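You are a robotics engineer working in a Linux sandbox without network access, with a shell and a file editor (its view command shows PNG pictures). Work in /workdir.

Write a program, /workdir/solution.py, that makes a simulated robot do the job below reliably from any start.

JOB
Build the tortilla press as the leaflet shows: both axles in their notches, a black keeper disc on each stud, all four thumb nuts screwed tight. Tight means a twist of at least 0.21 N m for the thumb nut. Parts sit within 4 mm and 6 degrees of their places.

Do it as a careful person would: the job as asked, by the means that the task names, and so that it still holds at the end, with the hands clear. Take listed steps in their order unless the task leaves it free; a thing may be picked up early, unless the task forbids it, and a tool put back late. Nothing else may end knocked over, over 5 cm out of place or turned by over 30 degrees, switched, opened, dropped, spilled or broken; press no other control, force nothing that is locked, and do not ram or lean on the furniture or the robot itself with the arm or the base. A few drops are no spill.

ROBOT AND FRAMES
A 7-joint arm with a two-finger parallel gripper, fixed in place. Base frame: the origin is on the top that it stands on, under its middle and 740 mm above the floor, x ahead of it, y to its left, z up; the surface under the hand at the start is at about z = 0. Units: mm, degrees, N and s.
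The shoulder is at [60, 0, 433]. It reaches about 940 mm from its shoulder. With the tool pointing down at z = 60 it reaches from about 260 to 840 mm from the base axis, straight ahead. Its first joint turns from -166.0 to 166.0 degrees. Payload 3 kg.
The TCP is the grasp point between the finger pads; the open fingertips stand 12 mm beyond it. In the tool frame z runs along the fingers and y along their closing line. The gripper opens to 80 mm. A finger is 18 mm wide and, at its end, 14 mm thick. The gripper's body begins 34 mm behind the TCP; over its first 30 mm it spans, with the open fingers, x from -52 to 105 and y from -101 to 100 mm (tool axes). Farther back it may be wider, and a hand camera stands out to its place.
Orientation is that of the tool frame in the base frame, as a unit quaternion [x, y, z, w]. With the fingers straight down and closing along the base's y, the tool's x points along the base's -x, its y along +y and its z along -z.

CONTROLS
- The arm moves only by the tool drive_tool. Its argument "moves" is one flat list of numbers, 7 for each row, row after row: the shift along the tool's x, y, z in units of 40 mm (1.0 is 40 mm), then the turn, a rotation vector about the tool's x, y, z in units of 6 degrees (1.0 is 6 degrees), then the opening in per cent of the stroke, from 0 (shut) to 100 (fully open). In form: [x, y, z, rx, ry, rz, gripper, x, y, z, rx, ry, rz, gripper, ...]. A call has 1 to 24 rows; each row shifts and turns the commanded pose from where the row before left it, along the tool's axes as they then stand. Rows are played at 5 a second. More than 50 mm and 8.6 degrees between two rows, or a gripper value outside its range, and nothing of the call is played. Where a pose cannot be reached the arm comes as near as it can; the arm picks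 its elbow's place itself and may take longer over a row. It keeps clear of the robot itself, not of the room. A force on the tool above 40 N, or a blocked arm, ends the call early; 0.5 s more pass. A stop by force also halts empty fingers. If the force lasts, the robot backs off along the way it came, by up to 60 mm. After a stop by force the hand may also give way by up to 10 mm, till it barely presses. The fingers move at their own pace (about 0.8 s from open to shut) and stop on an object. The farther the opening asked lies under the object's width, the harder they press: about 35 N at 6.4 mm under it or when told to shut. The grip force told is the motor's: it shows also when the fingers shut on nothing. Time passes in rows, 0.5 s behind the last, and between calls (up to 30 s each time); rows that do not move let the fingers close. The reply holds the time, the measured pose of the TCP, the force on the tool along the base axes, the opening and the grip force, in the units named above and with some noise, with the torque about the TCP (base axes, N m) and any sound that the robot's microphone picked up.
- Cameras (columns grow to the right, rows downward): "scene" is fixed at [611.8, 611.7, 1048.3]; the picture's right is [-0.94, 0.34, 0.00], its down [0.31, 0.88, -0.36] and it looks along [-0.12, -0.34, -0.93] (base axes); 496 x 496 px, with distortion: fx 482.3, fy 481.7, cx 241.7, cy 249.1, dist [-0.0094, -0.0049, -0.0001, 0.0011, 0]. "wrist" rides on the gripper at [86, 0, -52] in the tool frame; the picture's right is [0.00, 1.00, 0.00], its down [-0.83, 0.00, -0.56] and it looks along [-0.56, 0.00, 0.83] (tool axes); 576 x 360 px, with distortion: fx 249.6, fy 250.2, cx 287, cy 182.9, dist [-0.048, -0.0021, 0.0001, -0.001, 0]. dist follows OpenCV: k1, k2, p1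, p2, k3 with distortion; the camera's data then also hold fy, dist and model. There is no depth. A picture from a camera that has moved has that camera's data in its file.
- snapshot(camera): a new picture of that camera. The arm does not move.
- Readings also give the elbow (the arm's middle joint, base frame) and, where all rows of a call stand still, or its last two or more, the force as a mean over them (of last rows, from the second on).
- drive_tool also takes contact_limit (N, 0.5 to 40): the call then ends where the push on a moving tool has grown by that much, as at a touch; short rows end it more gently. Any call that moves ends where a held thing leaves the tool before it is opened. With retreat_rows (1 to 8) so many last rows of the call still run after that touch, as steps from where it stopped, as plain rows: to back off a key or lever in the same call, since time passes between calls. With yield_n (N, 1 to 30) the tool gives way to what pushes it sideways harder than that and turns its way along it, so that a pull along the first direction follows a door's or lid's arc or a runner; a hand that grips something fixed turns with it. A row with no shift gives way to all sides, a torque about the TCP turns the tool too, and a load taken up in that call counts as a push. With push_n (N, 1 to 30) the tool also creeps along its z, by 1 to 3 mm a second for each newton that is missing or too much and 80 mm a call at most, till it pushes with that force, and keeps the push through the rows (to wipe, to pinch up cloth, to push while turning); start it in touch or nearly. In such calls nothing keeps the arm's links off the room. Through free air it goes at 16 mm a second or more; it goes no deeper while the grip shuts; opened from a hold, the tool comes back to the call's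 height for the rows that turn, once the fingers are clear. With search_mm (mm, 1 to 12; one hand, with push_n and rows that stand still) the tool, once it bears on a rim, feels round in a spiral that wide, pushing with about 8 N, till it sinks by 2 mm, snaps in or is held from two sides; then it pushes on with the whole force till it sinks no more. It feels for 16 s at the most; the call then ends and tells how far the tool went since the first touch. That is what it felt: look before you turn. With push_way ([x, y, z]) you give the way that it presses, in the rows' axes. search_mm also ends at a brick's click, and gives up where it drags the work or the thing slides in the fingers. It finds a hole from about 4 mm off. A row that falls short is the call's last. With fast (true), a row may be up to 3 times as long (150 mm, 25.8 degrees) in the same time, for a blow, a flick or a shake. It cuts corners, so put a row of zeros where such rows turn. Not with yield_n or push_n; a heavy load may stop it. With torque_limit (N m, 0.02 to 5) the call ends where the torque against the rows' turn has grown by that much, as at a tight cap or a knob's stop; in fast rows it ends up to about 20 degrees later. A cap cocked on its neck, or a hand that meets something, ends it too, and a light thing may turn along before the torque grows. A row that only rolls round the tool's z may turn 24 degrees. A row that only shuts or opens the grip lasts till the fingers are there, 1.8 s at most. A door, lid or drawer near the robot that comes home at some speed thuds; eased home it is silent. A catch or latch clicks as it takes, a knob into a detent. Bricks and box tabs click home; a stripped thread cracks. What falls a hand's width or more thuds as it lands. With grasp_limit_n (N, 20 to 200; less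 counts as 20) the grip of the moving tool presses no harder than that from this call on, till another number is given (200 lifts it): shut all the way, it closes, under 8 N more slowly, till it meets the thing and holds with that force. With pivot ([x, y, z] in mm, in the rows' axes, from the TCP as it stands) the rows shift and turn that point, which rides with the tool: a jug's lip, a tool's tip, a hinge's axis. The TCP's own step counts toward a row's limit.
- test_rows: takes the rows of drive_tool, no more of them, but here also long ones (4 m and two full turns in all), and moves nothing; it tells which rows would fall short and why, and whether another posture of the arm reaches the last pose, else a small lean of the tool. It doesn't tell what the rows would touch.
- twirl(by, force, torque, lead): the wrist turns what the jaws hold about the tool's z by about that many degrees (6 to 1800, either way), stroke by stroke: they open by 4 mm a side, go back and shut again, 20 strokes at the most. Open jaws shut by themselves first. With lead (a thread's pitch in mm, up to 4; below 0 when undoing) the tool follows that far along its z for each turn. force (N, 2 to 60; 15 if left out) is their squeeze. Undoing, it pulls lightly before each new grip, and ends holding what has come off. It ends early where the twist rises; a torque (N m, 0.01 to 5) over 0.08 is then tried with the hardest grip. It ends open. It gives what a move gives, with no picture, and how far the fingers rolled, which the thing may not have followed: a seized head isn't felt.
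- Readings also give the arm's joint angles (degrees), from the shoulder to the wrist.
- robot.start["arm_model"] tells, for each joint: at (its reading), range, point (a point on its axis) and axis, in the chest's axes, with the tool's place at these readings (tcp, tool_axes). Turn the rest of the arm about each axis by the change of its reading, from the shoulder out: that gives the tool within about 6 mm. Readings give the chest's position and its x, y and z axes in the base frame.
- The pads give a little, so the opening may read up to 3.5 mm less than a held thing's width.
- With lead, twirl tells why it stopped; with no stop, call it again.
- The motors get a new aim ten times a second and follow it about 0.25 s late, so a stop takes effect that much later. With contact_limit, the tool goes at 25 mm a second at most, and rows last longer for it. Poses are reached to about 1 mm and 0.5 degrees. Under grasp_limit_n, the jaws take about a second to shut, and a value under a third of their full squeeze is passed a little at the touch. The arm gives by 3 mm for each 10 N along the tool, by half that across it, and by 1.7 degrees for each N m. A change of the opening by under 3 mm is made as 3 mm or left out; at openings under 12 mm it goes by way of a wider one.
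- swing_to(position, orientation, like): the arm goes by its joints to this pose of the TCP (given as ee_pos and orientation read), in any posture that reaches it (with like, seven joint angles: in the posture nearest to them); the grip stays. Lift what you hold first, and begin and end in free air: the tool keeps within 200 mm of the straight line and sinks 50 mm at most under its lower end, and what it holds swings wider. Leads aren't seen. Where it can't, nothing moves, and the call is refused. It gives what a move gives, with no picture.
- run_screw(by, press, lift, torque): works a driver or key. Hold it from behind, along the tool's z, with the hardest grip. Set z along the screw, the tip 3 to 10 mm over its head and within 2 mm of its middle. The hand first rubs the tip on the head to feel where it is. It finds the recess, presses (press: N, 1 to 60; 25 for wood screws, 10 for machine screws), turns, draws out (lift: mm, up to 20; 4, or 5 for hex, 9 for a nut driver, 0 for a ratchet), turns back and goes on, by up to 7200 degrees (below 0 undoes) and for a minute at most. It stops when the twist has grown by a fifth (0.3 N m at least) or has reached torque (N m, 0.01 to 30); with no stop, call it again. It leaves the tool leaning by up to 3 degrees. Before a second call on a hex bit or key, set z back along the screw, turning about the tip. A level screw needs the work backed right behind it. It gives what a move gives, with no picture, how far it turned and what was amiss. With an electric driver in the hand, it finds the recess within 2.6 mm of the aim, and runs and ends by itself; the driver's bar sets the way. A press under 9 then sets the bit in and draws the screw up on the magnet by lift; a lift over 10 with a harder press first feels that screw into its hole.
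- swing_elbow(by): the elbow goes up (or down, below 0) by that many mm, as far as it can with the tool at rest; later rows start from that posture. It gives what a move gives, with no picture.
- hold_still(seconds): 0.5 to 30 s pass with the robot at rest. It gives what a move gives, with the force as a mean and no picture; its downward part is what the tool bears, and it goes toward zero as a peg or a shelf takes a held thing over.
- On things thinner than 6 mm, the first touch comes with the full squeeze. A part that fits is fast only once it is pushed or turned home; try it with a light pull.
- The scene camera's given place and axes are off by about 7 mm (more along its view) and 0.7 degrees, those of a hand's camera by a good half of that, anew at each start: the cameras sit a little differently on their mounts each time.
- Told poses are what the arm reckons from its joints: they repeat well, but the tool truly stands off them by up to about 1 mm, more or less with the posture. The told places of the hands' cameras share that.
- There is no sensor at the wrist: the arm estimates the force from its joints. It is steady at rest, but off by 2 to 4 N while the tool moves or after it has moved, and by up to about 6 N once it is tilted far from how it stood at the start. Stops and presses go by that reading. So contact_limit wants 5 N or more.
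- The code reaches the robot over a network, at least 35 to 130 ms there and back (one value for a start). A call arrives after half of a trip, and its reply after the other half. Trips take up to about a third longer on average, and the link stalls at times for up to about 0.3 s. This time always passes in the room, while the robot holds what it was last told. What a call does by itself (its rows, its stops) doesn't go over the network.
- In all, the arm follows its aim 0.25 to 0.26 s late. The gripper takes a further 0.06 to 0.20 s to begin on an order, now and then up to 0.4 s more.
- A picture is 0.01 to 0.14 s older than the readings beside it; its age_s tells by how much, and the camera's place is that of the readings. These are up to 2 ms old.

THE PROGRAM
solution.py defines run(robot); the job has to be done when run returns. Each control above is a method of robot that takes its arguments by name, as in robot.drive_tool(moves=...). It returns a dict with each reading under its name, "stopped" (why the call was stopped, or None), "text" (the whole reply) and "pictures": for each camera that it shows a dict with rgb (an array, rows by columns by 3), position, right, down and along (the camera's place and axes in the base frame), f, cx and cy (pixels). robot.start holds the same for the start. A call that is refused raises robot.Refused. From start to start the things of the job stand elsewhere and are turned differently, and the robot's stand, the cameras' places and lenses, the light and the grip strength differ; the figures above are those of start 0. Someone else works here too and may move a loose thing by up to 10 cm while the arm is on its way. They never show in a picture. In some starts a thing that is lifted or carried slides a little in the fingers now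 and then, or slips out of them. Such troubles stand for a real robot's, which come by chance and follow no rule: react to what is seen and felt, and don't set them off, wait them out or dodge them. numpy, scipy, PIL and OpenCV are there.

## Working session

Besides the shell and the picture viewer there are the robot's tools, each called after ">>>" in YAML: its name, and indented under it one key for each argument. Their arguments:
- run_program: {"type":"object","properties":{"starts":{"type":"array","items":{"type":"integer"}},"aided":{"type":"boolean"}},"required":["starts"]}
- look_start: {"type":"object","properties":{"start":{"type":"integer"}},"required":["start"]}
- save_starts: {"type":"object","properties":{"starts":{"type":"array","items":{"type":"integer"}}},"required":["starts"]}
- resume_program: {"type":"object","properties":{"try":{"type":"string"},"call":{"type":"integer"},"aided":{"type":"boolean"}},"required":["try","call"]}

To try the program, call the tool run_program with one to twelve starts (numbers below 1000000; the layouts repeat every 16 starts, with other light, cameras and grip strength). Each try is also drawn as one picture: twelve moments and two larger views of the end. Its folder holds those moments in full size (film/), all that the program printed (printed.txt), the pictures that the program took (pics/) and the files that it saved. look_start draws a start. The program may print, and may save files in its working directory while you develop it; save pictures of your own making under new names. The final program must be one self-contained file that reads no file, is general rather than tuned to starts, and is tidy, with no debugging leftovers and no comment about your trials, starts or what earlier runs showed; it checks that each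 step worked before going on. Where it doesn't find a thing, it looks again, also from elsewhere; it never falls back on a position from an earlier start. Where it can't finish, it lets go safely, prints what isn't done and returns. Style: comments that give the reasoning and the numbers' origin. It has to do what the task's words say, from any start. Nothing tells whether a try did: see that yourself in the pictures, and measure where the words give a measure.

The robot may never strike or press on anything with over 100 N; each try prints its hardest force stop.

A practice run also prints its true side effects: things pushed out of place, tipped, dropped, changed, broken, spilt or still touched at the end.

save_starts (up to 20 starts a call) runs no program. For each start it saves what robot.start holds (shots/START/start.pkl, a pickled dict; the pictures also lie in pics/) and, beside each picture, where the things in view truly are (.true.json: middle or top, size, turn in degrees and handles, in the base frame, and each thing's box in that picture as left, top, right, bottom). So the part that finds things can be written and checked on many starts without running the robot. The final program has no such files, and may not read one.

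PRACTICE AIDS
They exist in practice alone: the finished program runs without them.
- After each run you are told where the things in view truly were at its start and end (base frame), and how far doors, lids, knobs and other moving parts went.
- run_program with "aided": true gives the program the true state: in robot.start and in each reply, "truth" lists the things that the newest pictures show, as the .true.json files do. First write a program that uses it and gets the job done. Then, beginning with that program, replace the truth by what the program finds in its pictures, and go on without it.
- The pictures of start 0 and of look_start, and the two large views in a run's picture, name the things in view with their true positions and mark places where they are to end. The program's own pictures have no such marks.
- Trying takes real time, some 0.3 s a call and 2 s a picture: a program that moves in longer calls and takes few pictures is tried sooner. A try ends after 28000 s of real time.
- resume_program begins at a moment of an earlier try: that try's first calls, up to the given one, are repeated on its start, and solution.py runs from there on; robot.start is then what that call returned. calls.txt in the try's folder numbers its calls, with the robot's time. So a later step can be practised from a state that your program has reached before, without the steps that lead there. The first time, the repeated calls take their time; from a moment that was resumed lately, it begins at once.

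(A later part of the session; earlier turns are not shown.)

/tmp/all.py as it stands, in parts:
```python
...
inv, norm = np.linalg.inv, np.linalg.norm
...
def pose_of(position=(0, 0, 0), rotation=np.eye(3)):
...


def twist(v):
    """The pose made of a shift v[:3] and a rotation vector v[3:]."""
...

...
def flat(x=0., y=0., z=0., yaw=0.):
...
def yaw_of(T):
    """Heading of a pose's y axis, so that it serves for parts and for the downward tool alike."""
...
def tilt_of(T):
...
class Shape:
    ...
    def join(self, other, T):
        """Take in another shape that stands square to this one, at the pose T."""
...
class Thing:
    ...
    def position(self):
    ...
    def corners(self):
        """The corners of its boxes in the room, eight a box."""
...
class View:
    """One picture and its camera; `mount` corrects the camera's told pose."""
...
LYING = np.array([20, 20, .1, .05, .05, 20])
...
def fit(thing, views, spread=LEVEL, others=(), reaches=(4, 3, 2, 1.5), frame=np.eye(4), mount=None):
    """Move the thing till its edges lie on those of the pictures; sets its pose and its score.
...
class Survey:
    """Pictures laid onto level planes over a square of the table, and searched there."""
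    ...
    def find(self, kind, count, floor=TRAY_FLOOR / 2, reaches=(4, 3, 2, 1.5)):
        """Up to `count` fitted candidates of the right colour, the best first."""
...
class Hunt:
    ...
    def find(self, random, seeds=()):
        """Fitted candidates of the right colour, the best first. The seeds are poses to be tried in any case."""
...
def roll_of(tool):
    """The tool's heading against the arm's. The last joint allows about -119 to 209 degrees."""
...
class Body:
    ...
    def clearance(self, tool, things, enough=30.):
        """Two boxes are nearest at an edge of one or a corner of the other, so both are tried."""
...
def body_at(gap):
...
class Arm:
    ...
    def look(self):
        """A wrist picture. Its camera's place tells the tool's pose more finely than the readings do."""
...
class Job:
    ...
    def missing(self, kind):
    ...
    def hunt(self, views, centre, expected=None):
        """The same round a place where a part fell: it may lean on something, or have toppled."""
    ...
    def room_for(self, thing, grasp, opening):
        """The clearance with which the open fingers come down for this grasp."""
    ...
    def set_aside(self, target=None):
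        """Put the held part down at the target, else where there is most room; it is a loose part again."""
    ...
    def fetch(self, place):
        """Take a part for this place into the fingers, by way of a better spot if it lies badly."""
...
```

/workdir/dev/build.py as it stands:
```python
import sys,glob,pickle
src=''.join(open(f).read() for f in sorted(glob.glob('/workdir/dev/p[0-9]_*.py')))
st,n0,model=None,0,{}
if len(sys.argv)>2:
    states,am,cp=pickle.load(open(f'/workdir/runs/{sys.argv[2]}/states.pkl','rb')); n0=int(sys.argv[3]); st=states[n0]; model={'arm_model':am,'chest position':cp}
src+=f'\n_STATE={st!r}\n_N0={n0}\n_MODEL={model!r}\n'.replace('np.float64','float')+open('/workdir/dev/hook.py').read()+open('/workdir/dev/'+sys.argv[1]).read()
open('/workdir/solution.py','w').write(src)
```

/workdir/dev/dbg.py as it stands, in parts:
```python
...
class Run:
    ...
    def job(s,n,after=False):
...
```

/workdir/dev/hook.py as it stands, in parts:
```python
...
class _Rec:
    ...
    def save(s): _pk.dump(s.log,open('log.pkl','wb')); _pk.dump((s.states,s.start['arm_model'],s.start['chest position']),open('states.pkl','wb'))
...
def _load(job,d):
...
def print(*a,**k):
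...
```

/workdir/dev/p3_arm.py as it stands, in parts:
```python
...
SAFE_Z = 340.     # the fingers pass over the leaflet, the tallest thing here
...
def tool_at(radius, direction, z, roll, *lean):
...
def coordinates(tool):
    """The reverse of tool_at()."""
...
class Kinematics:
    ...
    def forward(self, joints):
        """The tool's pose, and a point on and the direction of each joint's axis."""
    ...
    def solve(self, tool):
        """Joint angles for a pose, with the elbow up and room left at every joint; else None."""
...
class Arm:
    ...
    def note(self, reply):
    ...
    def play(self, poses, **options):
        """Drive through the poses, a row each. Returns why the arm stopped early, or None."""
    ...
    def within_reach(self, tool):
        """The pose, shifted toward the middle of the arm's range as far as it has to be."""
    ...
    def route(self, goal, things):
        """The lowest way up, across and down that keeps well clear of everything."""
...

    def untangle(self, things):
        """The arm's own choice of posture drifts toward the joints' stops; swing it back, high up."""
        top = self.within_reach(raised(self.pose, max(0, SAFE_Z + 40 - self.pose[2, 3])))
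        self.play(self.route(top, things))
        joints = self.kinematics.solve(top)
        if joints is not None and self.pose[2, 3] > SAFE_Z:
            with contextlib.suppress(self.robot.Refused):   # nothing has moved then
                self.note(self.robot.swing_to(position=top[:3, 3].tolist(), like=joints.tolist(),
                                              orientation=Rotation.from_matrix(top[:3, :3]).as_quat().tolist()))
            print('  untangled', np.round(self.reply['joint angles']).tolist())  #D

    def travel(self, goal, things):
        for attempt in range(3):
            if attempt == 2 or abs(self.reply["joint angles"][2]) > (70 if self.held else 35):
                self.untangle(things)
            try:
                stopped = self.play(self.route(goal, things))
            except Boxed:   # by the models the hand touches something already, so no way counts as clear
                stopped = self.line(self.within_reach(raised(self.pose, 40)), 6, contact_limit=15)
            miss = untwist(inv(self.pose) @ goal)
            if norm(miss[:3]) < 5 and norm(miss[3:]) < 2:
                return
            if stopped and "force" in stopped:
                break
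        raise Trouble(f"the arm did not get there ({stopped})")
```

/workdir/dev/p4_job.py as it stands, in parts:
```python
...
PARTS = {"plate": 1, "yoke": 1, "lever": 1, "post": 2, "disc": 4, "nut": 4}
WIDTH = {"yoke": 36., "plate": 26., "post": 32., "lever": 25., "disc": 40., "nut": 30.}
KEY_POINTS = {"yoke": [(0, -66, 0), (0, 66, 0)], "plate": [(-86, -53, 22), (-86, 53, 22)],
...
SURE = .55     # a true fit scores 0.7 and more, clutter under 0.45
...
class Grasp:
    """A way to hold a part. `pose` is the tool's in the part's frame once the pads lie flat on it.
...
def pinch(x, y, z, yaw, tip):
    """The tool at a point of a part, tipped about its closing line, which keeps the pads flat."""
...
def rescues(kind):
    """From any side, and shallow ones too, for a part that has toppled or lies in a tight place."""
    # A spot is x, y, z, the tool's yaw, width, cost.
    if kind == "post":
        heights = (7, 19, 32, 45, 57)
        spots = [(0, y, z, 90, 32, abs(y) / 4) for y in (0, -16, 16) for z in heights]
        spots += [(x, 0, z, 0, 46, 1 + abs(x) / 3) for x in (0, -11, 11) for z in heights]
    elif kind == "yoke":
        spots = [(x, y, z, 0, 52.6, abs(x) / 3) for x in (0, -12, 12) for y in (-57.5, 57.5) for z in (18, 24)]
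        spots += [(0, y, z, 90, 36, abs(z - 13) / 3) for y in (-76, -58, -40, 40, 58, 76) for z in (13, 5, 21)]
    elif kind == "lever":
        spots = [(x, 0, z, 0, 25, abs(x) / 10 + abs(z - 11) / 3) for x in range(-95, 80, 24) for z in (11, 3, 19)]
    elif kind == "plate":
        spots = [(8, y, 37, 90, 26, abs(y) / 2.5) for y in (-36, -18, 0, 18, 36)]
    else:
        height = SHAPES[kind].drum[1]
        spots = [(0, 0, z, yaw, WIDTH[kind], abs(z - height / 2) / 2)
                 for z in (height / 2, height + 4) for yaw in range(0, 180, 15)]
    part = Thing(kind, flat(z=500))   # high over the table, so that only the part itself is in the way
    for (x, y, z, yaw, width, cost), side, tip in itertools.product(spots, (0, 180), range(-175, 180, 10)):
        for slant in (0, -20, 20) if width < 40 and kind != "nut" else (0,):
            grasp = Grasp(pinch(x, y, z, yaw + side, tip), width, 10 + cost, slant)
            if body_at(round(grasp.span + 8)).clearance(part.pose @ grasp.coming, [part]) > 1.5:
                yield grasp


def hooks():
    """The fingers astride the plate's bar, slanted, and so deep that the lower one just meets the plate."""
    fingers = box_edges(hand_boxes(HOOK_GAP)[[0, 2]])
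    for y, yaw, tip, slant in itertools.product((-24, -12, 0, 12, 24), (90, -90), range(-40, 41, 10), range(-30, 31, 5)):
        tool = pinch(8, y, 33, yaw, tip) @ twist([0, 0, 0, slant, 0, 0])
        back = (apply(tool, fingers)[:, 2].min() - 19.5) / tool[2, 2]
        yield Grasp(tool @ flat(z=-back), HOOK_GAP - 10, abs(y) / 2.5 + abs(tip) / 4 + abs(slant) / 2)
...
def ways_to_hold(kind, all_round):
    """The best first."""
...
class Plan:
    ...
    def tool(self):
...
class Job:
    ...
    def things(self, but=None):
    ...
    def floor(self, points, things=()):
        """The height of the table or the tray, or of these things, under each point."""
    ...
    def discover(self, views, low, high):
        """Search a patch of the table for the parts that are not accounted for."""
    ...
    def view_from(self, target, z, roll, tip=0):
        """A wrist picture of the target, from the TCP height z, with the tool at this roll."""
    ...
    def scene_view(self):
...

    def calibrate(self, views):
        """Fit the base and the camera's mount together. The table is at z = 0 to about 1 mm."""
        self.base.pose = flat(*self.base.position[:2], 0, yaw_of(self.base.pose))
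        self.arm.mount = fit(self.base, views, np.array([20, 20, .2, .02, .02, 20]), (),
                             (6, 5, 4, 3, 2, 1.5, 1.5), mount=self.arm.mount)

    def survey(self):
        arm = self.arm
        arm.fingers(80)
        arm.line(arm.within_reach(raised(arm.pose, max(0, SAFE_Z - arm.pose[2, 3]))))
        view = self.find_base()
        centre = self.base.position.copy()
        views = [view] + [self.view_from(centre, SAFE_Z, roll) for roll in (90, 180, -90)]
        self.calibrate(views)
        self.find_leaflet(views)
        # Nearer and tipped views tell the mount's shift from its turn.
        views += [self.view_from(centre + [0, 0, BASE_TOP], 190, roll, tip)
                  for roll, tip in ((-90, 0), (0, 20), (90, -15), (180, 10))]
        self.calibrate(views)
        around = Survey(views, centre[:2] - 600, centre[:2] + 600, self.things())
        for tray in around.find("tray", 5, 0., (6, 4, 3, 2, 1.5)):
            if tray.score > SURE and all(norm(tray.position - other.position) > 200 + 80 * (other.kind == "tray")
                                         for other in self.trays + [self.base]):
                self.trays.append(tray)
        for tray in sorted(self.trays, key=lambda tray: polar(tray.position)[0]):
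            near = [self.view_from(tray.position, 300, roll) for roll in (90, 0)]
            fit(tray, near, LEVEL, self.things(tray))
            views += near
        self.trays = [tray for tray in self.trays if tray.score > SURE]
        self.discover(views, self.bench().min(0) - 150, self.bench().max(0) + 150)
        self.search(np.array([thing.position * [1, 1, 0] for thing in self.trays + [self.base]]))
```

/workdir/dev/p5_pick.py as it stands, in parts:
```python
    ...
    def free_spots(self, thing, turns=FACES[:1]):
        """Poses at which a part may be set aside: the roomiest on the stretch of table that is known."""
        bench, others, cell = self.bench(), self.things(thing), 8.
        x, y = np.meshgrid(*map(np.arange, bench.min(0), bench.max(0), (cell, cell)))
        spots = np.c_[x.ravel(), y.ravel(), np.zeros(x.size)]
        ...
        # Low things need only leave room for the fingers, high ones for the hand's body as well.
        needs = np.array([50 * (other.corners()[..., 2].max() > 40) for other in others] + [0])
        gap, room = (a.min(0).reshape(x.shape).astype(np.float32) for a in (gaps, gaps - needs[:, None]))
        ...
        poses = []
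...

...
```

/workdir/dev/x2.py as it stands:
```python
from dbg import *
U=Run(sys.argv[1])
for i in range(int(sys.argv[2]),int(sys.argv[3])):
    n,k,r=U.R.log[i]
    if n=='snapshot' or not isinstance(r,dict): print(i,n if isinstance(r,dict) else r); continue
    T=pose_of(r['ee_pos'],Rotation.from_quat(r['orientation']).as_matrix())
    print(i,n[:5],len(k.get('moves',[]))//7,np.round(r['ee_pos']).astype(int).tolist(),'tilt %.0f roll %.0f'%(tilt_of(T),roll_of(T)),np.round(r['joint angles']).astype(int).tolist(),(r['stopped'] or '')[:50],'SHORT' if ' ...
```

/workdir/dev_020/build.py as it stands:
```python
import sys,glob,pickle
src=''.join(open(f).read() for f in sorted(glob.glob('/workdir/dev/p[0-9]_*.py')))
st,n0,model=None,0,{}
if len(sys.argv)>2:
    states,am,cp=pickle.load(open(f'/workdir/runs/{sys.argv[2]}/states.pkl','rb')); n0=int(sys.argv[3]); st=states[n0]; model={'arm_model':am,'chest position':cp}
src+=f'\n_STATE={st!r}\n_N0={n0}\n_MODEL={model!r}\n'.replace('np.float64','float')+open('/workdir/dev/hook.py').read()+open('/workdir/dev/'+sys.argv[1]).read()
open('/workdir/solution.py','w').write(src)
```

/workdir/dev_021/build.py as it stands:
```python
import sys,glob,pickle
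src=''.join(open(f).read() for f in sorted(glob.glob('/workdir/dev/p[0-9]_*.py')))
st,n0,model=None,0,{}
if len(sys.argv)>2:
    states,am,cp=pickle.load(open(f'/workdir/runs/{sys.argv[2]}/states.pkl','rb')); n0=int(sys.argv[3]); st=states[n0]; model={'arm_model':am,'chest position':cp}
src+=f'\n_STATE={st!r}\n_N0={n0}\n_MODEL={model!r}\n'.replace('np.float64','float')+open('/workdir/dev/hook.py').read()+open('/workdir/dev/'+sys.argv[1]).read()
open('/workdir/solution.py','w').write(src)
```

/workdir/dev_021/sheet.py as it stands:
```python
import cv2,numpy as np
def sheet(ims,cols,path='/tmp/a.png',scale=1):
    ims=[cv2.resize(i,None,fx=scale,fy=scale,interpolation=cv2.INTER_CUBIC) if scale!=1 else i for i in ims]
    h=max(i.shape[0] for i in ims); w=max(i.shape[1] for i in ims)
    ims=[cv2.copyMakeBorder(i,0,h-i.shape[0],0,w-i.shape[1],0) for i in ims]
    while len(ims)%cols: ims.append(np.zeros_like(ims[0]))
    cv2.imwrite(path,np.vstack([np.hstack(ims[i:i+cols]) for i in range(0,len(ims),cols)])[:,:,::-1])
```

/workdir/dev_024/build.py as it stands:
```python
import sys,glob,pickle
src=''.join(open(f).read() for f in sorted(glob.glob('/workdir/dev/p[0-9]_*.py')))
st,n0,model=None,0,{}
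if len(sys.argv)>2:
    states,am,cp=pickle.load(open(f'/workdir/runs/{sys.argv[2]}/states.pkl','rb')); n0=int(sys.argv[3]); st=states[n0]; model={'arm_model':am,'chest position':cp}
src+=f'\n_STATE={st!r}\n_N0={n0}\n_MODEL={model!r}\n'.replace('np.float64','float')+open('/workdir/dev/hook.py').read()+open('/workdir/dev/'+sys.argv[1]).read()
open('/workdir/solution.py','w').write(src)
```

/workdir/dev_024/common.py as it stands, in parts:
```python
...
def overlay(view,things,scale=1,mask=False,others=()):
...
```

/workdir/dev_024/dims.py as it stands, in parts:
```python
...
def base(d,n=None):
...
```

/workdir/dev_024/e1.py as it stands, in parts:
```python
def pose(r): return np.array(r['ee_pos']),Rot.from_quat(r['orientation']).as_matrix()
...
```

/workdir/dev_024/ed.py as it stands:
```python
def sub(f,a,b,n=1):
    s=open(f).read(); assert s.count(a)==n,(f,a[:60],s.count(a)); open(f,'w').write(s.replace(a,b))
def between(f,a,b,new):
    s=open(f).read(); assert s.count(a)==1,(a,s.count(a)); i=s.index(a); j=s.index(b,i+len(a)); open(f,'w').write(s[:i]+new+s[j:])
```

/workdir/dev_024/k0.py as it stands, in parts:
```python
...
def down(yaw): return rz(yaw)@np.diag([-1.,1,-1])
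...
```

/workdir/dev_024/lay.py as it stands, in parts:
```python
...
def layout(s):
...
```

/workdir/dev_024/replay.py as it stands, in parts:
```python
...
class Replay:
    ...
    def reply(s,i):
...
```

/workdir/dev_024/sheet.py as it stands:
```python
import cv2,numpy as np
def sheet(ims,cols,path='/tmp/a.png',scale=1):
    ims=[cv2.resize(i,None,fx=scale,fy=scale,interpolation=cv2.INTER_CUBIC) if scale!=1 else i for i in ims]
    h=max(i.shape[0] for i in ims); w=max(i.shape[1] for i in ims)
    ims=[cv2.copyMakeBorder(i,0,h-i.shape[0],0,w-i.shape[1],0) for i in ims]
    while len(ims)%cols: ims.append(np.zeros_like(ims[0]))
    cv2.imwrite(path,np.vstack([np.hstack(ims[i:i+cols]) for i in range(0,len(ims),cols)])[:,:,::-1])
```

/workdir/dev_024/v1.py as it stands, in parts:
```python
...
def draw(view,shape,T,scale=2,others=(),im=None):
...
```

```bash
cd /workdir/dev; export OMP_NUM_THREADS=1 OPENBLAS_NUM_THREADS=1; cp -r /workdir/dev /workdir/dev_025 2>/dev/null; cat > z1.py <<'E'
from ed import *
between('p3_arm.py','    def untangle(self, things):','    def travel(self','''    def tangled(self):
        """The arm's own choice of posture drifts: the elbow sinks aside, or the bent wrist rolls toward its stop."""
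        elbow, roll, bend = np.abs(self.reply["joint angles"])[[2, 4, 5]]
        return elbow > (70 if self.held else 35) or roll > 105 and bend > 20

    def untangle(self, things):
        """Swing back into the plain posture, high up and with the fingers straight down."""
        for _ in range(12):   # with a joint at its stop, each call gains only a little height
            radius, direction, z, roll = coordinates(self.pose)[:4]
            top = self.within_reach(tool_at(radius, direction, max(z, SAFE_Z + 40), np.clip(roll, -100, 190)))
            if self.play(self.route(top, things)) or self.pose[2, 3] > SAFE_Z:
                break
        joints = self.kinematics.solve(top)
        if joints is not None and self.pose[2, 3] > SAFE_Z:
            with contextlib.suppress(self.robot.Refused):   # nothing has moved then
                self.note(self.robot.swing_to(position=top[:3, 3].tolist(), like=joints.tolist(),
                                              orientation=Rotation.from_matrix(top[:3, :3]).as_quat().tolist()))
            print('  untangled', np.round(self.reply['joint angles']).tolist())  #D

''')
sub('p3_arm.py','''if attempt == 2 or abs(self.reply["joint angles"][2]) > (70 if self.held else 35):''','if attempt == 2 or self.tangled():')
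between('p4_job.py','    def calibrate(self, views):','    def survey(self):','''    def calibrate(self, views):
        """Fit the base and the camera's mount together. The table is at z = 0 to about 1 mm.

        One picture can mistake the base's ends for each other, so both ways round are tried.
        """
        def mount_for(base):
            return fit(base, views, np.array([20, 20, .2, .02, .02, 20]), (), (6, 5, 4, 3, 2, 1.5, 1.5), mount=self.arm.mount)

        rivals = [Thing("base", flat(*self.base.position[:2], 0, yaw_of(self.base.pose) + yaw)) for yaw in (180, 0)]
        mounts = [mount_for(rival) for rival in rivals]
        self.base, self.arm.mount = max(zip(rivals, mounts), key=lambda pair: pair[0].score)
        print('  calibrated', [round(rival.score, 2) for rival in rivals])  #D
        for view in views:
            view.pose = view.told @ twist(self.arm.mount)

    def find_trays(self, views):
        """From afar a tray's low rim is faint, so each candidate is looked at from near. Returns those pictures."""
        centre, near = self.base.position, []
        for tray in Survey(views, centre[:2] - 600, centre[:2] + 600, self.things()).find("tray", 5, 0., (6, 4, 3, 2, 1.5)):
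            apart = all(norm(tray.position - other.position) > 200 + 80 * (other.kind == "tray") for other in self.trays + [self.base])
            if len(self.trays) < TRAYS and apart and tray.score > SURE - .15:
                near += [self.view_from(tray.position, 300, roll) for roll in (90, 0)]
                tray.pose = flat(*tray.position[:2], 0, yaw_of(tray.pose))
                fit(tray, near[-2:], LYING, self.things(), (8, 5, 3, 2, 1.5))
                print('  tray', tray.position.round().tolist(), round(tray.score, 2))  #D
                self.trays += [tray] * (tray.score > SURE)
        return near

''')
between('p4_job.py','        around = Survey(views','        self.discover(views','''        views += self.find_trays(views)
        if len(self.trays) < TRAYS:
            views += self.find_trays([self.scene_view()])
''')
sub('p4_job.py','WIDTH = {','TRAYS = 2\nWIDTH = {')
sub('p5_pick.py','''        needs = np.array([50 * (other.corners()[..., 2].max() > 40) for other in others] + [0])''',
'''        # A toppled part may call for a hand that leans far over.
        needs = np.array([100 if other.witnesses else 50 * (other.corners()[..., 2].max() > 40) for other in others] + [0])''')
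E
python z1.py; cat common.py | head -40; cat w5.py; python - <<'E'
from dbg import *
U=Run('025_start72'); job=U.job(153); print([(t.kind,t.position.round()) for t in job.loose]); print(sorted(U.states))
im=draw(job,k=.9); Image.fromarray(im).save('/tmp/a.png')
E
grep -n "post" ../runs/025_start72/debug.txt | cut -c1-250 | head -30
```

```text
import sys,os,pickle,json,glob,time
sys.path.insert(0,'/workdir/dev')
from sheet import *
_SRC=''.join(open(f).read() for f in sorted(glob.glob('/workdir/dev/p[0-9]_*.py')))
open('/tmp/all.py','w').write(_SRC); exec(compile(_SRC,'/tmp/all.py','exec'))
np.set_printoptions(suppress=True,precision=1,linewidth=160)
def truth(s):
    th=json.load(open(f'/workdir/shots/{s}/pics/000_scene.true.json'))['things']+json.load(open(f'/workdir/shots/{s}/pics/000_wrist.true.json'))['things']
    out=[]
    for t in th:
        k=t['name'].split()[-1]
        if k in SHAPES and not any(o.kind==k and norm(o.position[:2]-t['centre'][:2])<1 for o in out): out.append(Thing(k,flat(*t['centre'][:2],t['foot_top_z'][0],t['yaw'])))
    return out
def overlay(view,things,scale=1,mask=False,others=()):
    im=cv2.resize(view.rgb,None,fx=scale,fy=scale,interpolation=cv2.INTER_CUBIC)
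    if mask:
        m=cv2.resize(view.free,None,fx=scale,fy=scale,interpolation=0); cv2.drawContours(im,cv2.findContours(m,cv2.RETR_LIST,1)[0],-1,(255,0,255),1)
    for t in things:
        i,uv,n,st=view.edges(t,[o for o in list(things)+list(others) if o is not t],1.5)
        p=view.project(apply(t.pose,t.shape.outline(apply(inv(t.pose),view.eye))[0][i]))
        for u,q,w in zip(p,uv,st): cv2.circle(im,tuple(np.round((u+.5)*scale-.5).astype(int)),int(scale>2.5),(0,255,255) if w>.3 and norm(u-q)<.8 else (255,0,0),-1)
    return im
from w4 import *
import common,builtins
common.print=lambda *a,**k:0
common._mark=lambda j:0
for i in map(int,sys.argv[1:]):
    c,job,views=setup(i); t0=time.time(); a=job.arm; a.held=None; a.drops=1; out=[]
    before=list(job.loose); nb=len(job.built())
    job.hunt(views,c['centre']); t1=time.time()
    new=[t for t in job.loose if t not in before]
    if len(job.built())>nb: print(i,c['kind'],'IN PLACE',[(p.name,round(p.rise,1)) for p in job.places if p.thing][-1]); continue
    if not new: print(i,c['kind'],'NOT FOUND'); continue
    t=new[0]; out.append('%s %s s%.2f w%d'%(apply(t.pose,middle_of(t.shape)).round().astype(int),t.pose[2,:3].round(1),t.score,len(t.witnesses)))
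    pickle.dump((t.kind,t.pose,len(t.witnesses)),open(f'/tmp/found_{i}.pkl','wb'))
    def grasp(p):
        out.append(f'{p.thing.kind}{p.cost:.0f}(t{tilt_of(p.tool()):.0f} c{job.room_for(p.thing,p.grasp,p.opening):.0f})'); job.loose.remove(p.thing); a.held=p.thing; a.grip=inv(p.grasp.pose); a.gap=p.grasp.width; a.pose=p.tool()
    def aside(target=None):
        h=a.held; out.append(f'->{target[:2,3].round().astype(int).tolist()} up{target[2,:3].round(1)} t{tilt_of(target@inv(a.grip)):.0f}')
        if target[2,2]>.7: h.pose=flat(*target[:2,3],job.floor(target[None,:3,3])[0],yaw_of(target)); h.witnesses=[]
        else: h.pose=target
        job.loose.append(h); a.held=None
    def come(p): out.append('hook%.0f'%tilt_of(p.tool())); a.pose=p.tool(); job.failed.append(np.eye(4)); return True
    def line(goal,*x,**k): a.pose=goal
    def look_over(th,ex): th.pose=ex.pose; out.append('slid to %s'%ex.position.round())
    job.look_over=look_over; a.play=lambda *x,**k:0; job.take=grasp; job.come_down=come; a.line=line; job.set_aside=aside
    place=next(p for p in job.places if not p.thing)
    try: job.fetch(place)
    except Trouble as e: out.append(f'**{e}**')
    print(i,c['kind'],' '.join(out),'%.0f+%.0fs'%(t1-t0,time.time()-t1),flush=True)
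[('lever', array([ 70., 328.,   4.])), ('disc', array([366., 314.,  -0.])), ('disc', array([282., 324.,   4.])), ('disc', array([201., 368.,   4.])), ('disc', array([200., 296.,   4.])), ('nut', array([131., 331.,   4.])), ('nut', array([-41., 406.,   0.])), ('nut', array([179., 507.,  -0.])), ('nut', array([400., 516.,  -0.]))]
[31, 52, 56, 58, 76, 103, 106, 108, 119, 145, 151, 153, 163, 172, 180, 188, 196, 205, 214, 222, 230, 238, 246, 254, 262, 270, 278]
38:[108] lever post 1
39:[108]   plan post cost 4.1 open 42 [0.0, 2.0, 57.0, 0.0, 0.0, -90.0] [0.0, 0.0, 0.0] tilt 0
43:  INJECTED post
45:    the post slipped out of the fingers
46:[119]   hunt post [477.0, 442.0, 189.0] [([462.0, 505.0, 15.0], [-1.0, 0.01, -0.02], 0.73, 421, 0.75), ([462.0, 505.0, 16.0], [1.0, 0.0, 0.01], 0.67, 440, 0.75), ([462.0, 505.0, 16.0], [-1.0, 0.0, 0.01], 0.59, 466, 0.74)]
47:  plan post cost 7.4 open 42 [0.0, 2.0, 57.0, -8.0, 8.0, 90.0] [0.0, -0.0, 0.0] tilt 10
62:[153] lever post 2
63:[153]     there is no room for the fingers at the post
66:  hunt post [494.0, 502.0, 16.0] [([462.0, 505.0, 15.0], [-1.0, 0.01, -0.03], 0.83, 499, 0.72), ([462.0, 505.0, 15.0], [-1.0, 0.01, -0.03], 0.83, 499, 0.72), ([462.0, 505.0, 15.0], [-1.0, 0.01, -0.03], 0.83, 499, 0.72)]
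67:    there is no room for the fingers at the post
69:  hunt post [494.0, 502.0, 16.0] [([462.0, 505.0, 15.0], [-1.0, 0.01, -0.03], 0.8, 483, 0.75), ([462.0, 505.0, 15.0], [-1.0, 0.01, -0.03], 0.79, 483, 0.75), ([462.0, 505.0, 15.0], [-1.0, 0.01, -0.03], 0.79, 483, 0.75)]
70:    there is no room for the fingers at the post
71:[172]   hunt post [494.0, 502.0, 16.0] [([462.0, 505.0, 16.0], [-1.0, 0.01, -0.03], 0.82, 482, 0.75), ([462.0, 505.0, 16.0], [1.0, -0.01, -0.03], 0.75, 489, 0.75), ([462.0, 505.0, 16.0], [1.0, 0.0, -0.01], 0.8, 296, 0.76)]
72:    there is no room for the fingers at the post
74:  hunt post [494.0, 502.0, 16.0] [([463.0, 505.0, 16.0], [1.0, 0.01, -0.0], 0.79, 334, 0.75), ([462.0, 504.0, 16.0], [-1.0, 0.02, 0.03], 0.72, 490, 0.75), ([463.0, 505.0, 16.0], [-1.0, -0.01, -0.01], 0.67, 339, 0.74)]
75:    there is no room for the fingers at the post
77:  hunt post [431.0, 507.0, 16.0] [([463.0, 505.0, 16.0], [-1.0, 0.01, -0.02], 0.76, 381, 0.77), ([463.0, 505.0, 16.0], [-1.0, 0.01, -0.02], 0.76, 381, 0.77), ([463.0, 505.0, 16.0], [1.0, 0.01, 0.01], 0.75, 384, 0.78)]
78:    there is no room for the fingers at the post
79:[196]   hunt post [495.0, 502.0, 17.0] [([462.0, 505.0, 15.0], [-1.0, 0.03, 0.01], 0.87, 473, 0.76), ([462.0, 505.0, 15.0], [-1.0, 0.03, 0.04], 0.83, 491, 0.76), ([462.0, 505.0, 15.0], [1.0, -0.01, 0.03], 0.8, 494, 0.75)]
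80:    there is no room for the fingers at the post
81:[205]   hunt post [494.0, 502.0, 14.0] [([462.0, 504.0, 15.0], [-1.0, 0.01, -0.05], 0.79, 481, 0.77), ([462.0, 504.0, 15.0], [-1.0, 0.01, -0.05], 0.78, 481, 0.77), ([462.0, 504.0, 15.0], [-1.0, 0.01, -0.05], 0.78, 481, 0.77)]
82:    there is no room for the fingers at the post
83:[214]   hunt post [494.0, 502.0, 16.0] [([462.0, 505.0, 15.0], [-1.0, 0.01, -0.01], 0.74, 485, 0.77), ([462.0, 505.0, 15.0], [-1.0, 0.01, -0.01], 0.74, 485, 0.77), ([462.0, 505.0, 15.0], [-1.0, 0.01, -0.01], 0.73, 485, 0.77)]
84:    there is no room for the fingers at the post
85:[222]   hunt post [494.0, 502.0, 15.0] [([462.0, 505.0, 15.0], [-0.99, -0.0, -0.11], 0.75, 498, 0.76), ([462.0, 505.0, 15.0], [-0.99, -0.0, -0.11], 0.75, 498, 0.76), ([461.0, 505.0, 18.0], [-0.99, -0.0, -0.11], 0.74, 507, 0.76)]
86:    there is no room for the fingers at the post
88:  hunt post [493.0, 502.0, 18.0] [([462.0, 505.0, 16.0], [-1.0, 0.01, 0.01], 0.81, 491, 0.76), ([462.0, 505.0, 16.0], [1.0, -0.01, 0.01], 0.74, 487, 0.75), ([463.0, 505.0, 16.0], [1.0, 0.01, -0.01], 0.79, 320, 0.76)]
89:    there is no room for the fingers at the post
91:  hunt post [494.0, 502.0, 15.0] [([462.0, 505.0, 15.0], [-1.0, 0.01, -0.01], 0.88, 491, 0.74), ([462.0, 505.0, 15.0], [-1.0, 0.01, -0.01], 0.87, 491, 0.74), ([463.0, 505.0, 16.0], [1.0, 0.0, -0.01], 0.82, 303, 0.75)]
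92:    there is no room for the fingers at the postTraceback (most recent call last):
  File "<stdin>", line 3, in <module>
NameError: name 'Image' is not defined
```

```bash
cd /workdir/dev; export OMP_NUM_THREADS=1 OPENBLAS_NUM_THREADS=1; cat > y2.py <<'E'
from dbg import *
U=Run('025_start72'); job=U.job(153); ks=[k for k in sorted(U.V) if 155<k<163]; print(ks)
vs=[U.V[k] for k in ks[-3:]]; job.arm.drops=1
print(job.missing('post'))
job.hunt(vs,np.array([462,505,0.])); t=[t for t in job.loose if t.kind=='post'][0]; pickle.dump(t.pose,open('/tmp/post72.pkl','wb'))
sheet([draw(job,k=.6),overlay(vs[0],[t],1)],2)
E
python y2.py
```

```text
[156, 158]
1
  hunt post [462.0, 505.0, 0.0] [([462.0, 505.0, 15.0], [-1.0, 0.01, -0.01], 0.83, 308, 0.64), ([462.0, 505.0, 15.0], [-1.0, 0.01, -0.01], 0.83, 308, 0.64), ([462.0, 505.0, 16.0], [1.0, 0.0, -0.01], 0.83, 241, 0.66)]
```

View /tmp/a.png

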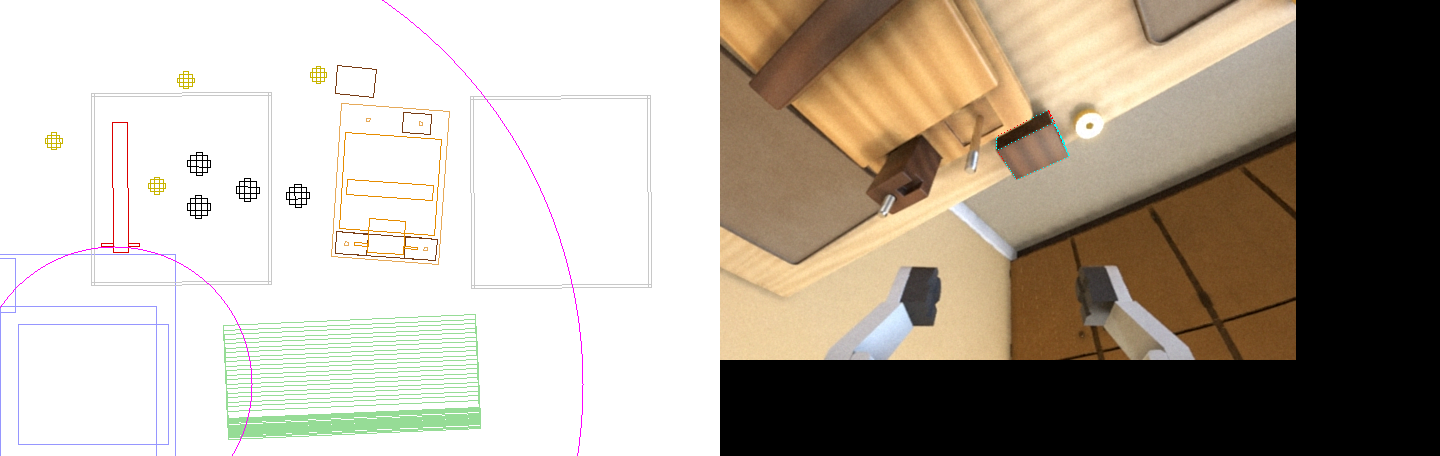

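```bash
cd /workdir/dev; export OMP_NUM_THREADS=1 OPENBLAS_NUM_THREADS=1; cat > z2.py <<'E'
from ed import *
sub('p4_job.py','''                yield grasp


def hooks''','''                yield grasp
    if kind == "post":   # lying alongside something, it can still be taken by its ends
        for x, z, side, tip in itertools.product((0, -7, 7), (0, -7, 7), (0, 180), range(-175, 180, 10)):
            grasp = Grasp(twist([0, 0, 32, 90, 0, 0]) @ pinch(x, 0, z, side, tip), 64, 25 + np.hypot(x, z) / 3)
            if body_at(72).clearance(part.pose @ grasp.coming, [part]) > 1.5:
                yield grasp


def hooks''')
E
python z2.py; cat > y3.py <<'E'
from dbg import *
import common
U=Run('025_start72'); job=U.job(153); ks=[k for k in sorted(U.V) if 155<k<163]
vs=[U.V[k] for k in ks[-3:]]; a=job.arm; a.drops=1
t=Thing('post',pickle.load(open('/tmp/post72.pkl','rb'))); t.witnesses=vs; job.loose.append(t); out=[]
t0=time.time(); print(len(ways_to_hold('post',True)),time.time()-t0)
common._mark=lambda j:0
def grasp(p):
    out.append(f'{p.thing.kind}{p.cost:.0f}(w{p.grasp.width} t{tilt_of(p.tool()):.0f} c{job.room_for(p.thing,p.grasp,p.opening):.0f})'); job.loose.remove(p.thing); a.held=p.thing; a.grip=inv(p.grasp.pose); a.gap=p.grasp.width; a.pose=p.tool()
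def aside(target=None):
    h=a.held; out.append(f'->{target[:2,3].round().astype(int).tolist()} up{target[2,:3].round(1)} t{tilt_of(target@inv(a.grip)):.0f}')
    if target[2,2]>.7: h.pose=flat(*target[:2,3],job.floor(target[None,:3,3])[0],yaw_of(target)); h.witnesses=[]
    else: h.pose=target
    job.loose.append(h); a.held=None
job.take=grasp; job.set_aside=aside
place=next(p for p in job.places if not p.thing)
try: job.fetch(place)
except Trouble as e: out.append(f'**{e}**')
print(' '.join(out),time.time()-t0)
E
python y3.py; python - <<'E'
from lay import *
print([len(layout(s).trays) for s in range(16)])
for s in range(16):
    job=layout(s); true=job.trays; job.trays=[]; job.loose=[]; v=View(job.robot.start['pictures']['scene']); c=job.base.position
    f=Survey([v],c[:2]-600,c[:2]+600,job.things()).find('tray',5,0.,(6,4,3,2,1.5))
    print(s,[(round(t.score,2),round(min(norm((t.position-o.position)[:2]) for o in true))) for t in f])
E
```

```text
3820 1.358191967010498
post151(w64 t6 c1) ->[764, 225] up[-1.  0.  0.] t5 post15(w46 t35 c16) ->[155, 410] up[-0.3  0.   1. ] t40 post4(w32 t0 c30) 28.353002071380615
[2, 2, 2, 2, 2, 2, 2, 2, 2, 2, 2, 2, 2, 2, 2, 2]
0 [(0.94, 5), (0.55, 12), (0.5, 53), (0.46, 307)]
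1 [(0.85, 21), (0.7, 17), (0.67, 299), (0.65, 49), (0.55, 297)]
2 [(0.91, 8), (0.82, 14), (0.71, 78), (0.64, 304), (0.46, 74)]
3 [(0.95, 8), (0.92, 11), (0.65, 310), (0.58, 73), (0.44, 307)]
4 [(0.83, 303), (0.66, 6), (0.61, 9), (0.58, 301), (0.54, 60)]
5 [(0.92, 11), (0.77, 11), (0.57, 307), (0.53, 302), (0.49, 62)]
6 [(0.83, 310), (0.66, 19), (0.57, 86), (0.53, 303), (0.47, 386)]
7 [(0.94, 10), (0.77, 1), (0.57, 69), (0.53, 310), (0.5, 73)]
8 [(0.88, 21), (0.56, 285), (0.48, 404), (0.43, 406), (0.39, 64)]
9 [(0.92, 22), (0.86, 16), (0.76, 61), (0.58, 314), (0.52, 308)]
10 [(0.95, 14), (0.92, 8), (0.77, 80), (0.61, 77)]
11 [(0.9, 9), (0.83, 7), (0.71, 310), (0.47, 469), (0.36, 318)]
12 [(0.77, 16), (0.74, 24), (0.61, 85)]
13 [(0.73, 383), (0.68, 23), (0.58, 328), (0.45, 301), (0.29, 11)]
14 [(0.59, 297), (0.55, 39), (0.53, 20), (0.51, 41), (0.25, 64)]
15 [(0.95, 15), (0.93, 19), (0.73, 82), (0.65, 326)]
```

```bash
cd /workdir/dev; export OMP_NUM_THREADS=1 OPENBLAS_NUM_THREADS=1; cat > e9.py <<'E'
def run(robot):
    rec=_Rec(robot); rec.quiet=True
    try:
        job=Job(rec); _load(job,_STATE); print(np.round(job.arm.reply['joint angles']))
        if job.arm.held: job.arm.held.witnesses=[job.arm.look()]
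        try:
            job.set_aside(); _bi.print('set aside',np.round(job.arm.reply['joint angles']))
        except (Trouble,robot.Refused) as e: print('GAVE UP',e)
    finally: rec.save()
E
python build.py e9.py 025_start71 151; grep -n "^151\|^150\|^149" ../runs/025_start71/calls.txt | cut -c1-150
```

```text
149:149 318.7 s drive_tool
150:150 319.5 s drive_tool
151:151 320.5 s drive_tool
```

>>> resume_program:
  try: "025_start71"
  call: 151

```text
start 71: the program ran to its end; ended at 334 s after 21 calls; force stops 0; side effects: tp post0 is still touched; picture: runs/026_start71/film.png
truly, at the start (base frame, mm): press base middle [376.0, -430.0, 59.0], turned 90.0 degrees; hinge yoke middle [272.0, -729.0, 17.0], turned 174.0 degrees; top plate middle [428.0, -747.0, 26.0], turned 169.0 degrees; lever post middle [242.0, -215.0, 36.0], turned -114.0 degrees; lever post middle [334.0, -248.0, 36.0], turned -73.0 degrees; press lever middle [367.0, -24.0, 15.0], turned -179.0 degrees; keeper disc middle [562.0, -260.0, 5.0], turned 6.0 degrees; keeper disc middle [336.0, -154.0, 9.0], turned 91.0 degrees; keeper disc middle [531.0, -387.0, 5.0], turned 45.0 degrees; keeper disc middle [408.0, -154.0, 9.0], turned 91.0 degrees; thumb nut middle [239.0, -409.0, 8.0], turned 146.0 degrees; thumb nut middle [551.0, -482.0, 8.0], turned 81.0 degrees; thumb nut middle [549.0, -120.0, 8.0], turned -155.0 degrees; thumb nut middle [371.0, -84.0, 12.0], turned 91.0 degrees; tortilla press leaflet middle [90.0, -389.0, 133.0], turned 90.0 degrees; large parts tray middle [387.0, -741.0, 5.0], turned 84.0 degrees
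truly, at the end (base frame, mm): press base middle [376.0, -430.0, 59.0], turned 90.0 degrees; hinge yoke middle [376.0, -533.0, 49.0], turned 90.0 degrees; top plate middle [375.0, -447.0, 58.0], turned 90.0 degrees; lever post middle [338.0, -554.0, 340.0], turned -5.0 degrees; lever post middle [413.0, -326.0, 64.0], turned -90.0 degrees; press lever middle [367.0, -24.0, 15.0], turned -179.0 degrees; keeper disc middle [562.0, -260.0, 5.0], turned 6.0 degrees; keeper disc middle [336.0, -154.0, 9.0], turned 91.0 degrees; keeper disc middle [542.0, -389.0, 5.0], turned 45.0 degrees; keeper disc middle [408.0, -154.0, 9.0], turned 91.0 degrees; thumb nut middle [239.0, -409.0, 8.0], turned 146.0 degrees; thumb nut middle [551.0, -482.0, 8.0], turned 81.0 degrees; thumb nut middle [549.0, -120.0, 8.0], turned -155.0 degrees; thumb nut middle [371.0, -84.0, 12.0], turned 91.0 degrees; tortilla press leaflet middle [90.0, -389.0, 133.0], turned 90.0 degrees; large parts tray middle [387.0, -741.0, 5.0], turned 84.0 degrees
GAVE UP the arm did not get there (None)
```

```bash
cd /workdir/dev; export OMP_NUM_THREADS=1 OPENBLAS_NUM_THREADS=1; cat ../runs/026_start71/debug.txt;  python x2.py 026_start71 1 22
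```

```text
[ -98.   52.   31.   85. -161.  -33.   64.]
  grip [-0.4, 0.2, 0.6, 0.3, -0.2, -0.3] 0.65 2 45.8
  untangled [-106.0, 37.0, 42.0, 93.0, -163.0, -33.0, 73.0]
  untangled [-107.0, 36.0, 42.0, 93.0, -162.0, -33.0, 73.0]
  untangled [-107.0, 35.0, 42.0, 93.0, -161.0, -33.0, 73.0]
GAVE UP the arm did not get there (None)Traceback (most recent call last):
  File "/workdir/dev/x2.py", line 2, in <module>
    U=Run(sys.argv[1])
  File "/workdir/dev/dbg.py", line 20, in __init__
    s.mount=np.array(s.states[max(s.states)]['mount']); s.V=Lazy(s.R,s.mount)
                              ~~~^^^^^^^^^^
ValueError: max() iterable argument is empty
```

```bash
cd /workdir/dev; export OMP_NUM_THREADS=1 OPENBLAS_NUM_THREADS=1; cat > y4.py <<'E'
from common import *
log=pickle.load(open(f'/workdir/runs/{sys.argv[1]}/log.pkl','rb'))
for i,(n,k,r) in enumerate(log):
    if n=='snapshot' or not isinstance(r,dict): print(i,n if isinstance(r,dict) else (k,r)); continue
    T=pose_of(r['ee_pos'],Rotation.from_quat(r['orientation']).as_matrix())
    print(i,n[:5],len(k.get('moves',[]))//7,np.round(r['ee_pos']).astype(int).tolist(),'tilt %.0f roll %.0f'%(tilt_of(T),roll_of(T)),np.round(r['joint angles']).astype(int).tolist(),(r['stopped'] or '')[:50],'SHORT' if 'short' in r['text'] or 'reach' in r['text'] else '')
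if len(sys.argv)>2: print(log[int(sys.argv[2])][2]['text'])
E
python y4.py 026_start71 4
```

```text
0 start 0 [350, -554, 224] tilt 38 roll 83 [-98, 52, 31, 85, -161, -33, 64]  SHORT
1 snapshot
2 snapshot
3 drive 13 [350, -551, 244] tilt 38 roll 83 [-100, 50, 35, 86, -164, -33, 67]  SHORT
4 drive 12 [349, -550, 256] tilt 39 roll 82 [-100, 48, 35, 87, -163, -33, 67]  SHORT
5 drive 12 [350, -548, 275] tilt 39 roll 82 [-101, 45, 35, 89, -162, -33, 67]  SHORT
6 drive 11 [350, -546, 286] tilt 39 roll 82 [-101, 44, 35, 90, -161, -33, 67]  SHORT
7 drive 11 [350, -545, 295] tilt 40 roll 81 [-103, 43, 38, 91, -163, -32, 70]  SHORT
8 drive 11 [350, -544, 306] tilt 40 roll 81 [-103, 42, 37, 91, -163, -33, 70]  SHORT
9 drive 11 [350, -543, 317] tilt 40 roll 81 [-103, 40, 38, 92, -162, -33, 70]  SHORT
10 drive 10 [350, -542, 327] tilt 40 roll 81 [-104, 38, 38, 92, -161, -33, 70]  SHORT
11 drive 10 [351, -541, 334] tilt 41 roll 81 [-106, 38, 42, 93, -164, -33, 73]  SHORT
12 drive 10 [350, -540, 345] tilt 41 roll 80 [-106, 37, 42, 93, -163, -33, 73]  SHORT
13 ({'position': [351.15291023254304, -539.8796557837394, 380.0], 'like': [-61.66415199484756, 13.851511103749203, 0.0, 108.0941530319545, -0.00587523420509766, 58.05510526209893, -80.4649403075665], 'orientation': [-0.16336004054595468, 0.9865665193755685, 0.0, 0.0]}, ('it found no way there; nothing moved',))
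14 drive 14 [350, -542, 344] tilt 41 roll 80 [-106, 37, 41, 93, -163, -33, 73]  SHORT
15 drive 10 [350, -541, 352] tilt 42 roll 80 [-107, 36, 42, 93, -162, -33, 73]  SHORT
16 ({'position': [350.75291023254294, -540.8796557837394, 380.0], 'like': [-61.7413703182841, 13.966982367033507, 0.0, 107.92988944494994, -0.005880664929104209, 58.10389628110342, -79.69618632638897], 'orientation': [-0.15607236054556295, 0.987745624274659, 0.0, 0.0]}, ('it found no way there; nothing moved',))
17 drive 14 [350, -543, 352] tilt 42 roll 79 [-106, 36, 41, 93, -162, -33, 73]  SHORT
18 drive 9 [350, -542, 360] tilt 42 roll 79 [-107, 35, 42, 93, -161, -33, 73]  SHORT
19 ({'position': [350.05291023254296, -542.0796557837393, 380.0], 'like': [-61.851855538702914, 14.088503869592763, 0.0, 107.75684061408111, -0.005886444842777563, 58.1554223261304, -79.09836209959353], 'orientation': [-0.1499640339855971, 0.9886914526336145, 0.0, 0.0]}, ('it found no way there; nothing moved',))
20 drive 14 [349, -544, 359] tilt 42 roll 79 [-109, 37, 45, 93, -165, -33, 76]  SHORT
t: 322.6
ee_pos: [349.0, -550.2, 255.9]
orientation: [-0.164, 0.93, -0.144, 0.297]
force: [-1.5, 2.7, -2.0]
ft_torque: [-0.14, -0.28, 0.03]
finger_gap: 45.8
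gripper_force: 34.8
joint angles: [-100.4, 47.8, 34.7, 87.4, -163.0, -32.9, 67.4]
elbow: [56.1, -283.9, 594.8]
out of reach, approached as far as the arm can: row 1 (row 1: joint 5, 6 at its end (1 is at the shoulder); short by 22.0 mm and 0.0 degrees)
joints allow a turn about the tool's z of: [50.0, -270.0]
chest position: [0.1, -0.1, 433.1]
chest axes: [[1.0, 0.0, 0.0], [0.0, 1.0, 0.0], [0.0, 0.0, 1.0]]
```

```bash
cd /workdir/dev; export OMP_NUM_THREADS=1 OPENBLAS_NUM_THREADS=1; cat > z3.py <<'E'
from ed import *
between('p3_arm.py','        joints = self.kinematics.solve(top)\n','    def travel(self','''        joints = np.array(self.reply["joint angles"])
        if abs(joints[4]) > 90:   # a wrist that is nearly straight can roll back without moving the tool much
            joints[4:] = 0, 15, np.clip(joints[4] + joints[6], -190, 100)
            self.swing(self.kinematics.forward(joints)[0], joints)
        self.swing(top, self.kinematics.solve(top))

''')
sub('p3_arm.py','    def tangled(self):','''    def swing(self, tool, joints):
        """Go to a pose by the joints. The way is not known, so this is done only above everything."""
        if joints is not None and min(self.pose[2, 3], tool[2, 3]) > SAFE_Z:
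            with contextlib.suppress(self.robot.Refused):   # nothing has moved then
                self.note(self.robot.swing_to(position=tool[:3, 3].tolist(), like=joints.tolist(),
                                              orientation=Rotation.from_matrix(tool[:3, :3]).as_quat().tolist()))
            print('  untangled', np.round(self.reply['joint angles']).tolist())  #D

    def tangled(self):''')
E
python z3.py; python build.py e9.py 025_start71 151
```

```text
(no output)
```

>>> resume_program:
  try: "025_start71"
  call: 151

```text
start 71: the program ran to its end; ended at 335 s after 24 calls; force stops 0; side effects: tp post0 is still touched; picture: runs/027_start71/film.png
truly, at the start (base frame, mm): press base middle [376.0, -430.0, 59.0], turned 90.0 degrees; hinge yoke middle [272.0, -729.0, 17.0], turned 174.0 degrees; top plate middle [428.0, -747.0, 26.0], turned 169.0 degrees; lever post middle [242.0, -215.0, 36.0], turned -114.0 degrees; lever post middle [334.0, -248.0, 36.0], turned -73.0 degrees; press lever middle [367.0, -24.0, 15.0], turned -179.0 degrees; keeper disc middle [562.0, -260.0, 5.0], turned 6.0 degrees; keeper disc middle [336.0, -154.0, 9.0], turned 91.0 degrees; keeper disc middle [531.0, -387.0, 5.0], turned 45.0 degrees; keeper disc middle [408.0, -154.0, 9.0], turned 91.0 degrees; thumb nut middle [239.0, -409.0, 8.0], turned 146.0 degrees; thumb nut middle [551.0, -482.0, 8.0], turned 81.0 degrees; thumb nut middle [549.0, -120.0, 8.0], turned -155.0 degrees; thumb nut middle [371.0, -84.0, 12.0], turned 91.0 degrees; tortilla press leaflet middle [90.0, -389.0, 133.0], turned 90.0 degrees; large parts tray middle [387.0, -741.0, 5.0], turned 84.0 degrees
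truly, at the end (base frame, mm): press base middle [376.0, -430.0, 59.0], turned 90.0 degrees; hinge yoke middle [376.0, -533.0, 49.0], turned 90.0 degrees; top plate middle [375.0, -447.0, 58.0], turned 90.0 degrees; lever post middle [338.0, -554.0, 347.0], turned -6.0 degrees; lever post middle [413.0, -326.0, 64.0], turned -90.0 degrees; press lever middle [367.0, -24.0, 15.0], turned -179.0 degrees; keeper disc middle [562.0, -260.0, 5.0], turned 6.0 degrees; keeper disc middle [336.0, -154.0, 9.0], turned 91.0 degrees; keeper disc middle [542.0, -389.0, 5.0], turned 45.0 degrees; keeper disc middle [408.0, -154.0, 9.0], turned 91.0 degrees; thumb nut middle [239.0, -409.0, 8.0], turned 146.0 degrees; thumb nut middle [551.0, -482.0, 8.0], turned 81.0 degrees; thumb nut middle [549.0, -120.0, 8.0], turned -155.0 degrees; thumb nut middle [371.0, -84.0, 12.0], turned 91.0 degrees; tortilla press leaflet middle [90.0, -389.0, 133.0], turned 90.0 degrees; large parts tray middle [387.0, -741.0, 5.0], turned 84.0 degrees
GAVE UP the arm did not get there (None)
```

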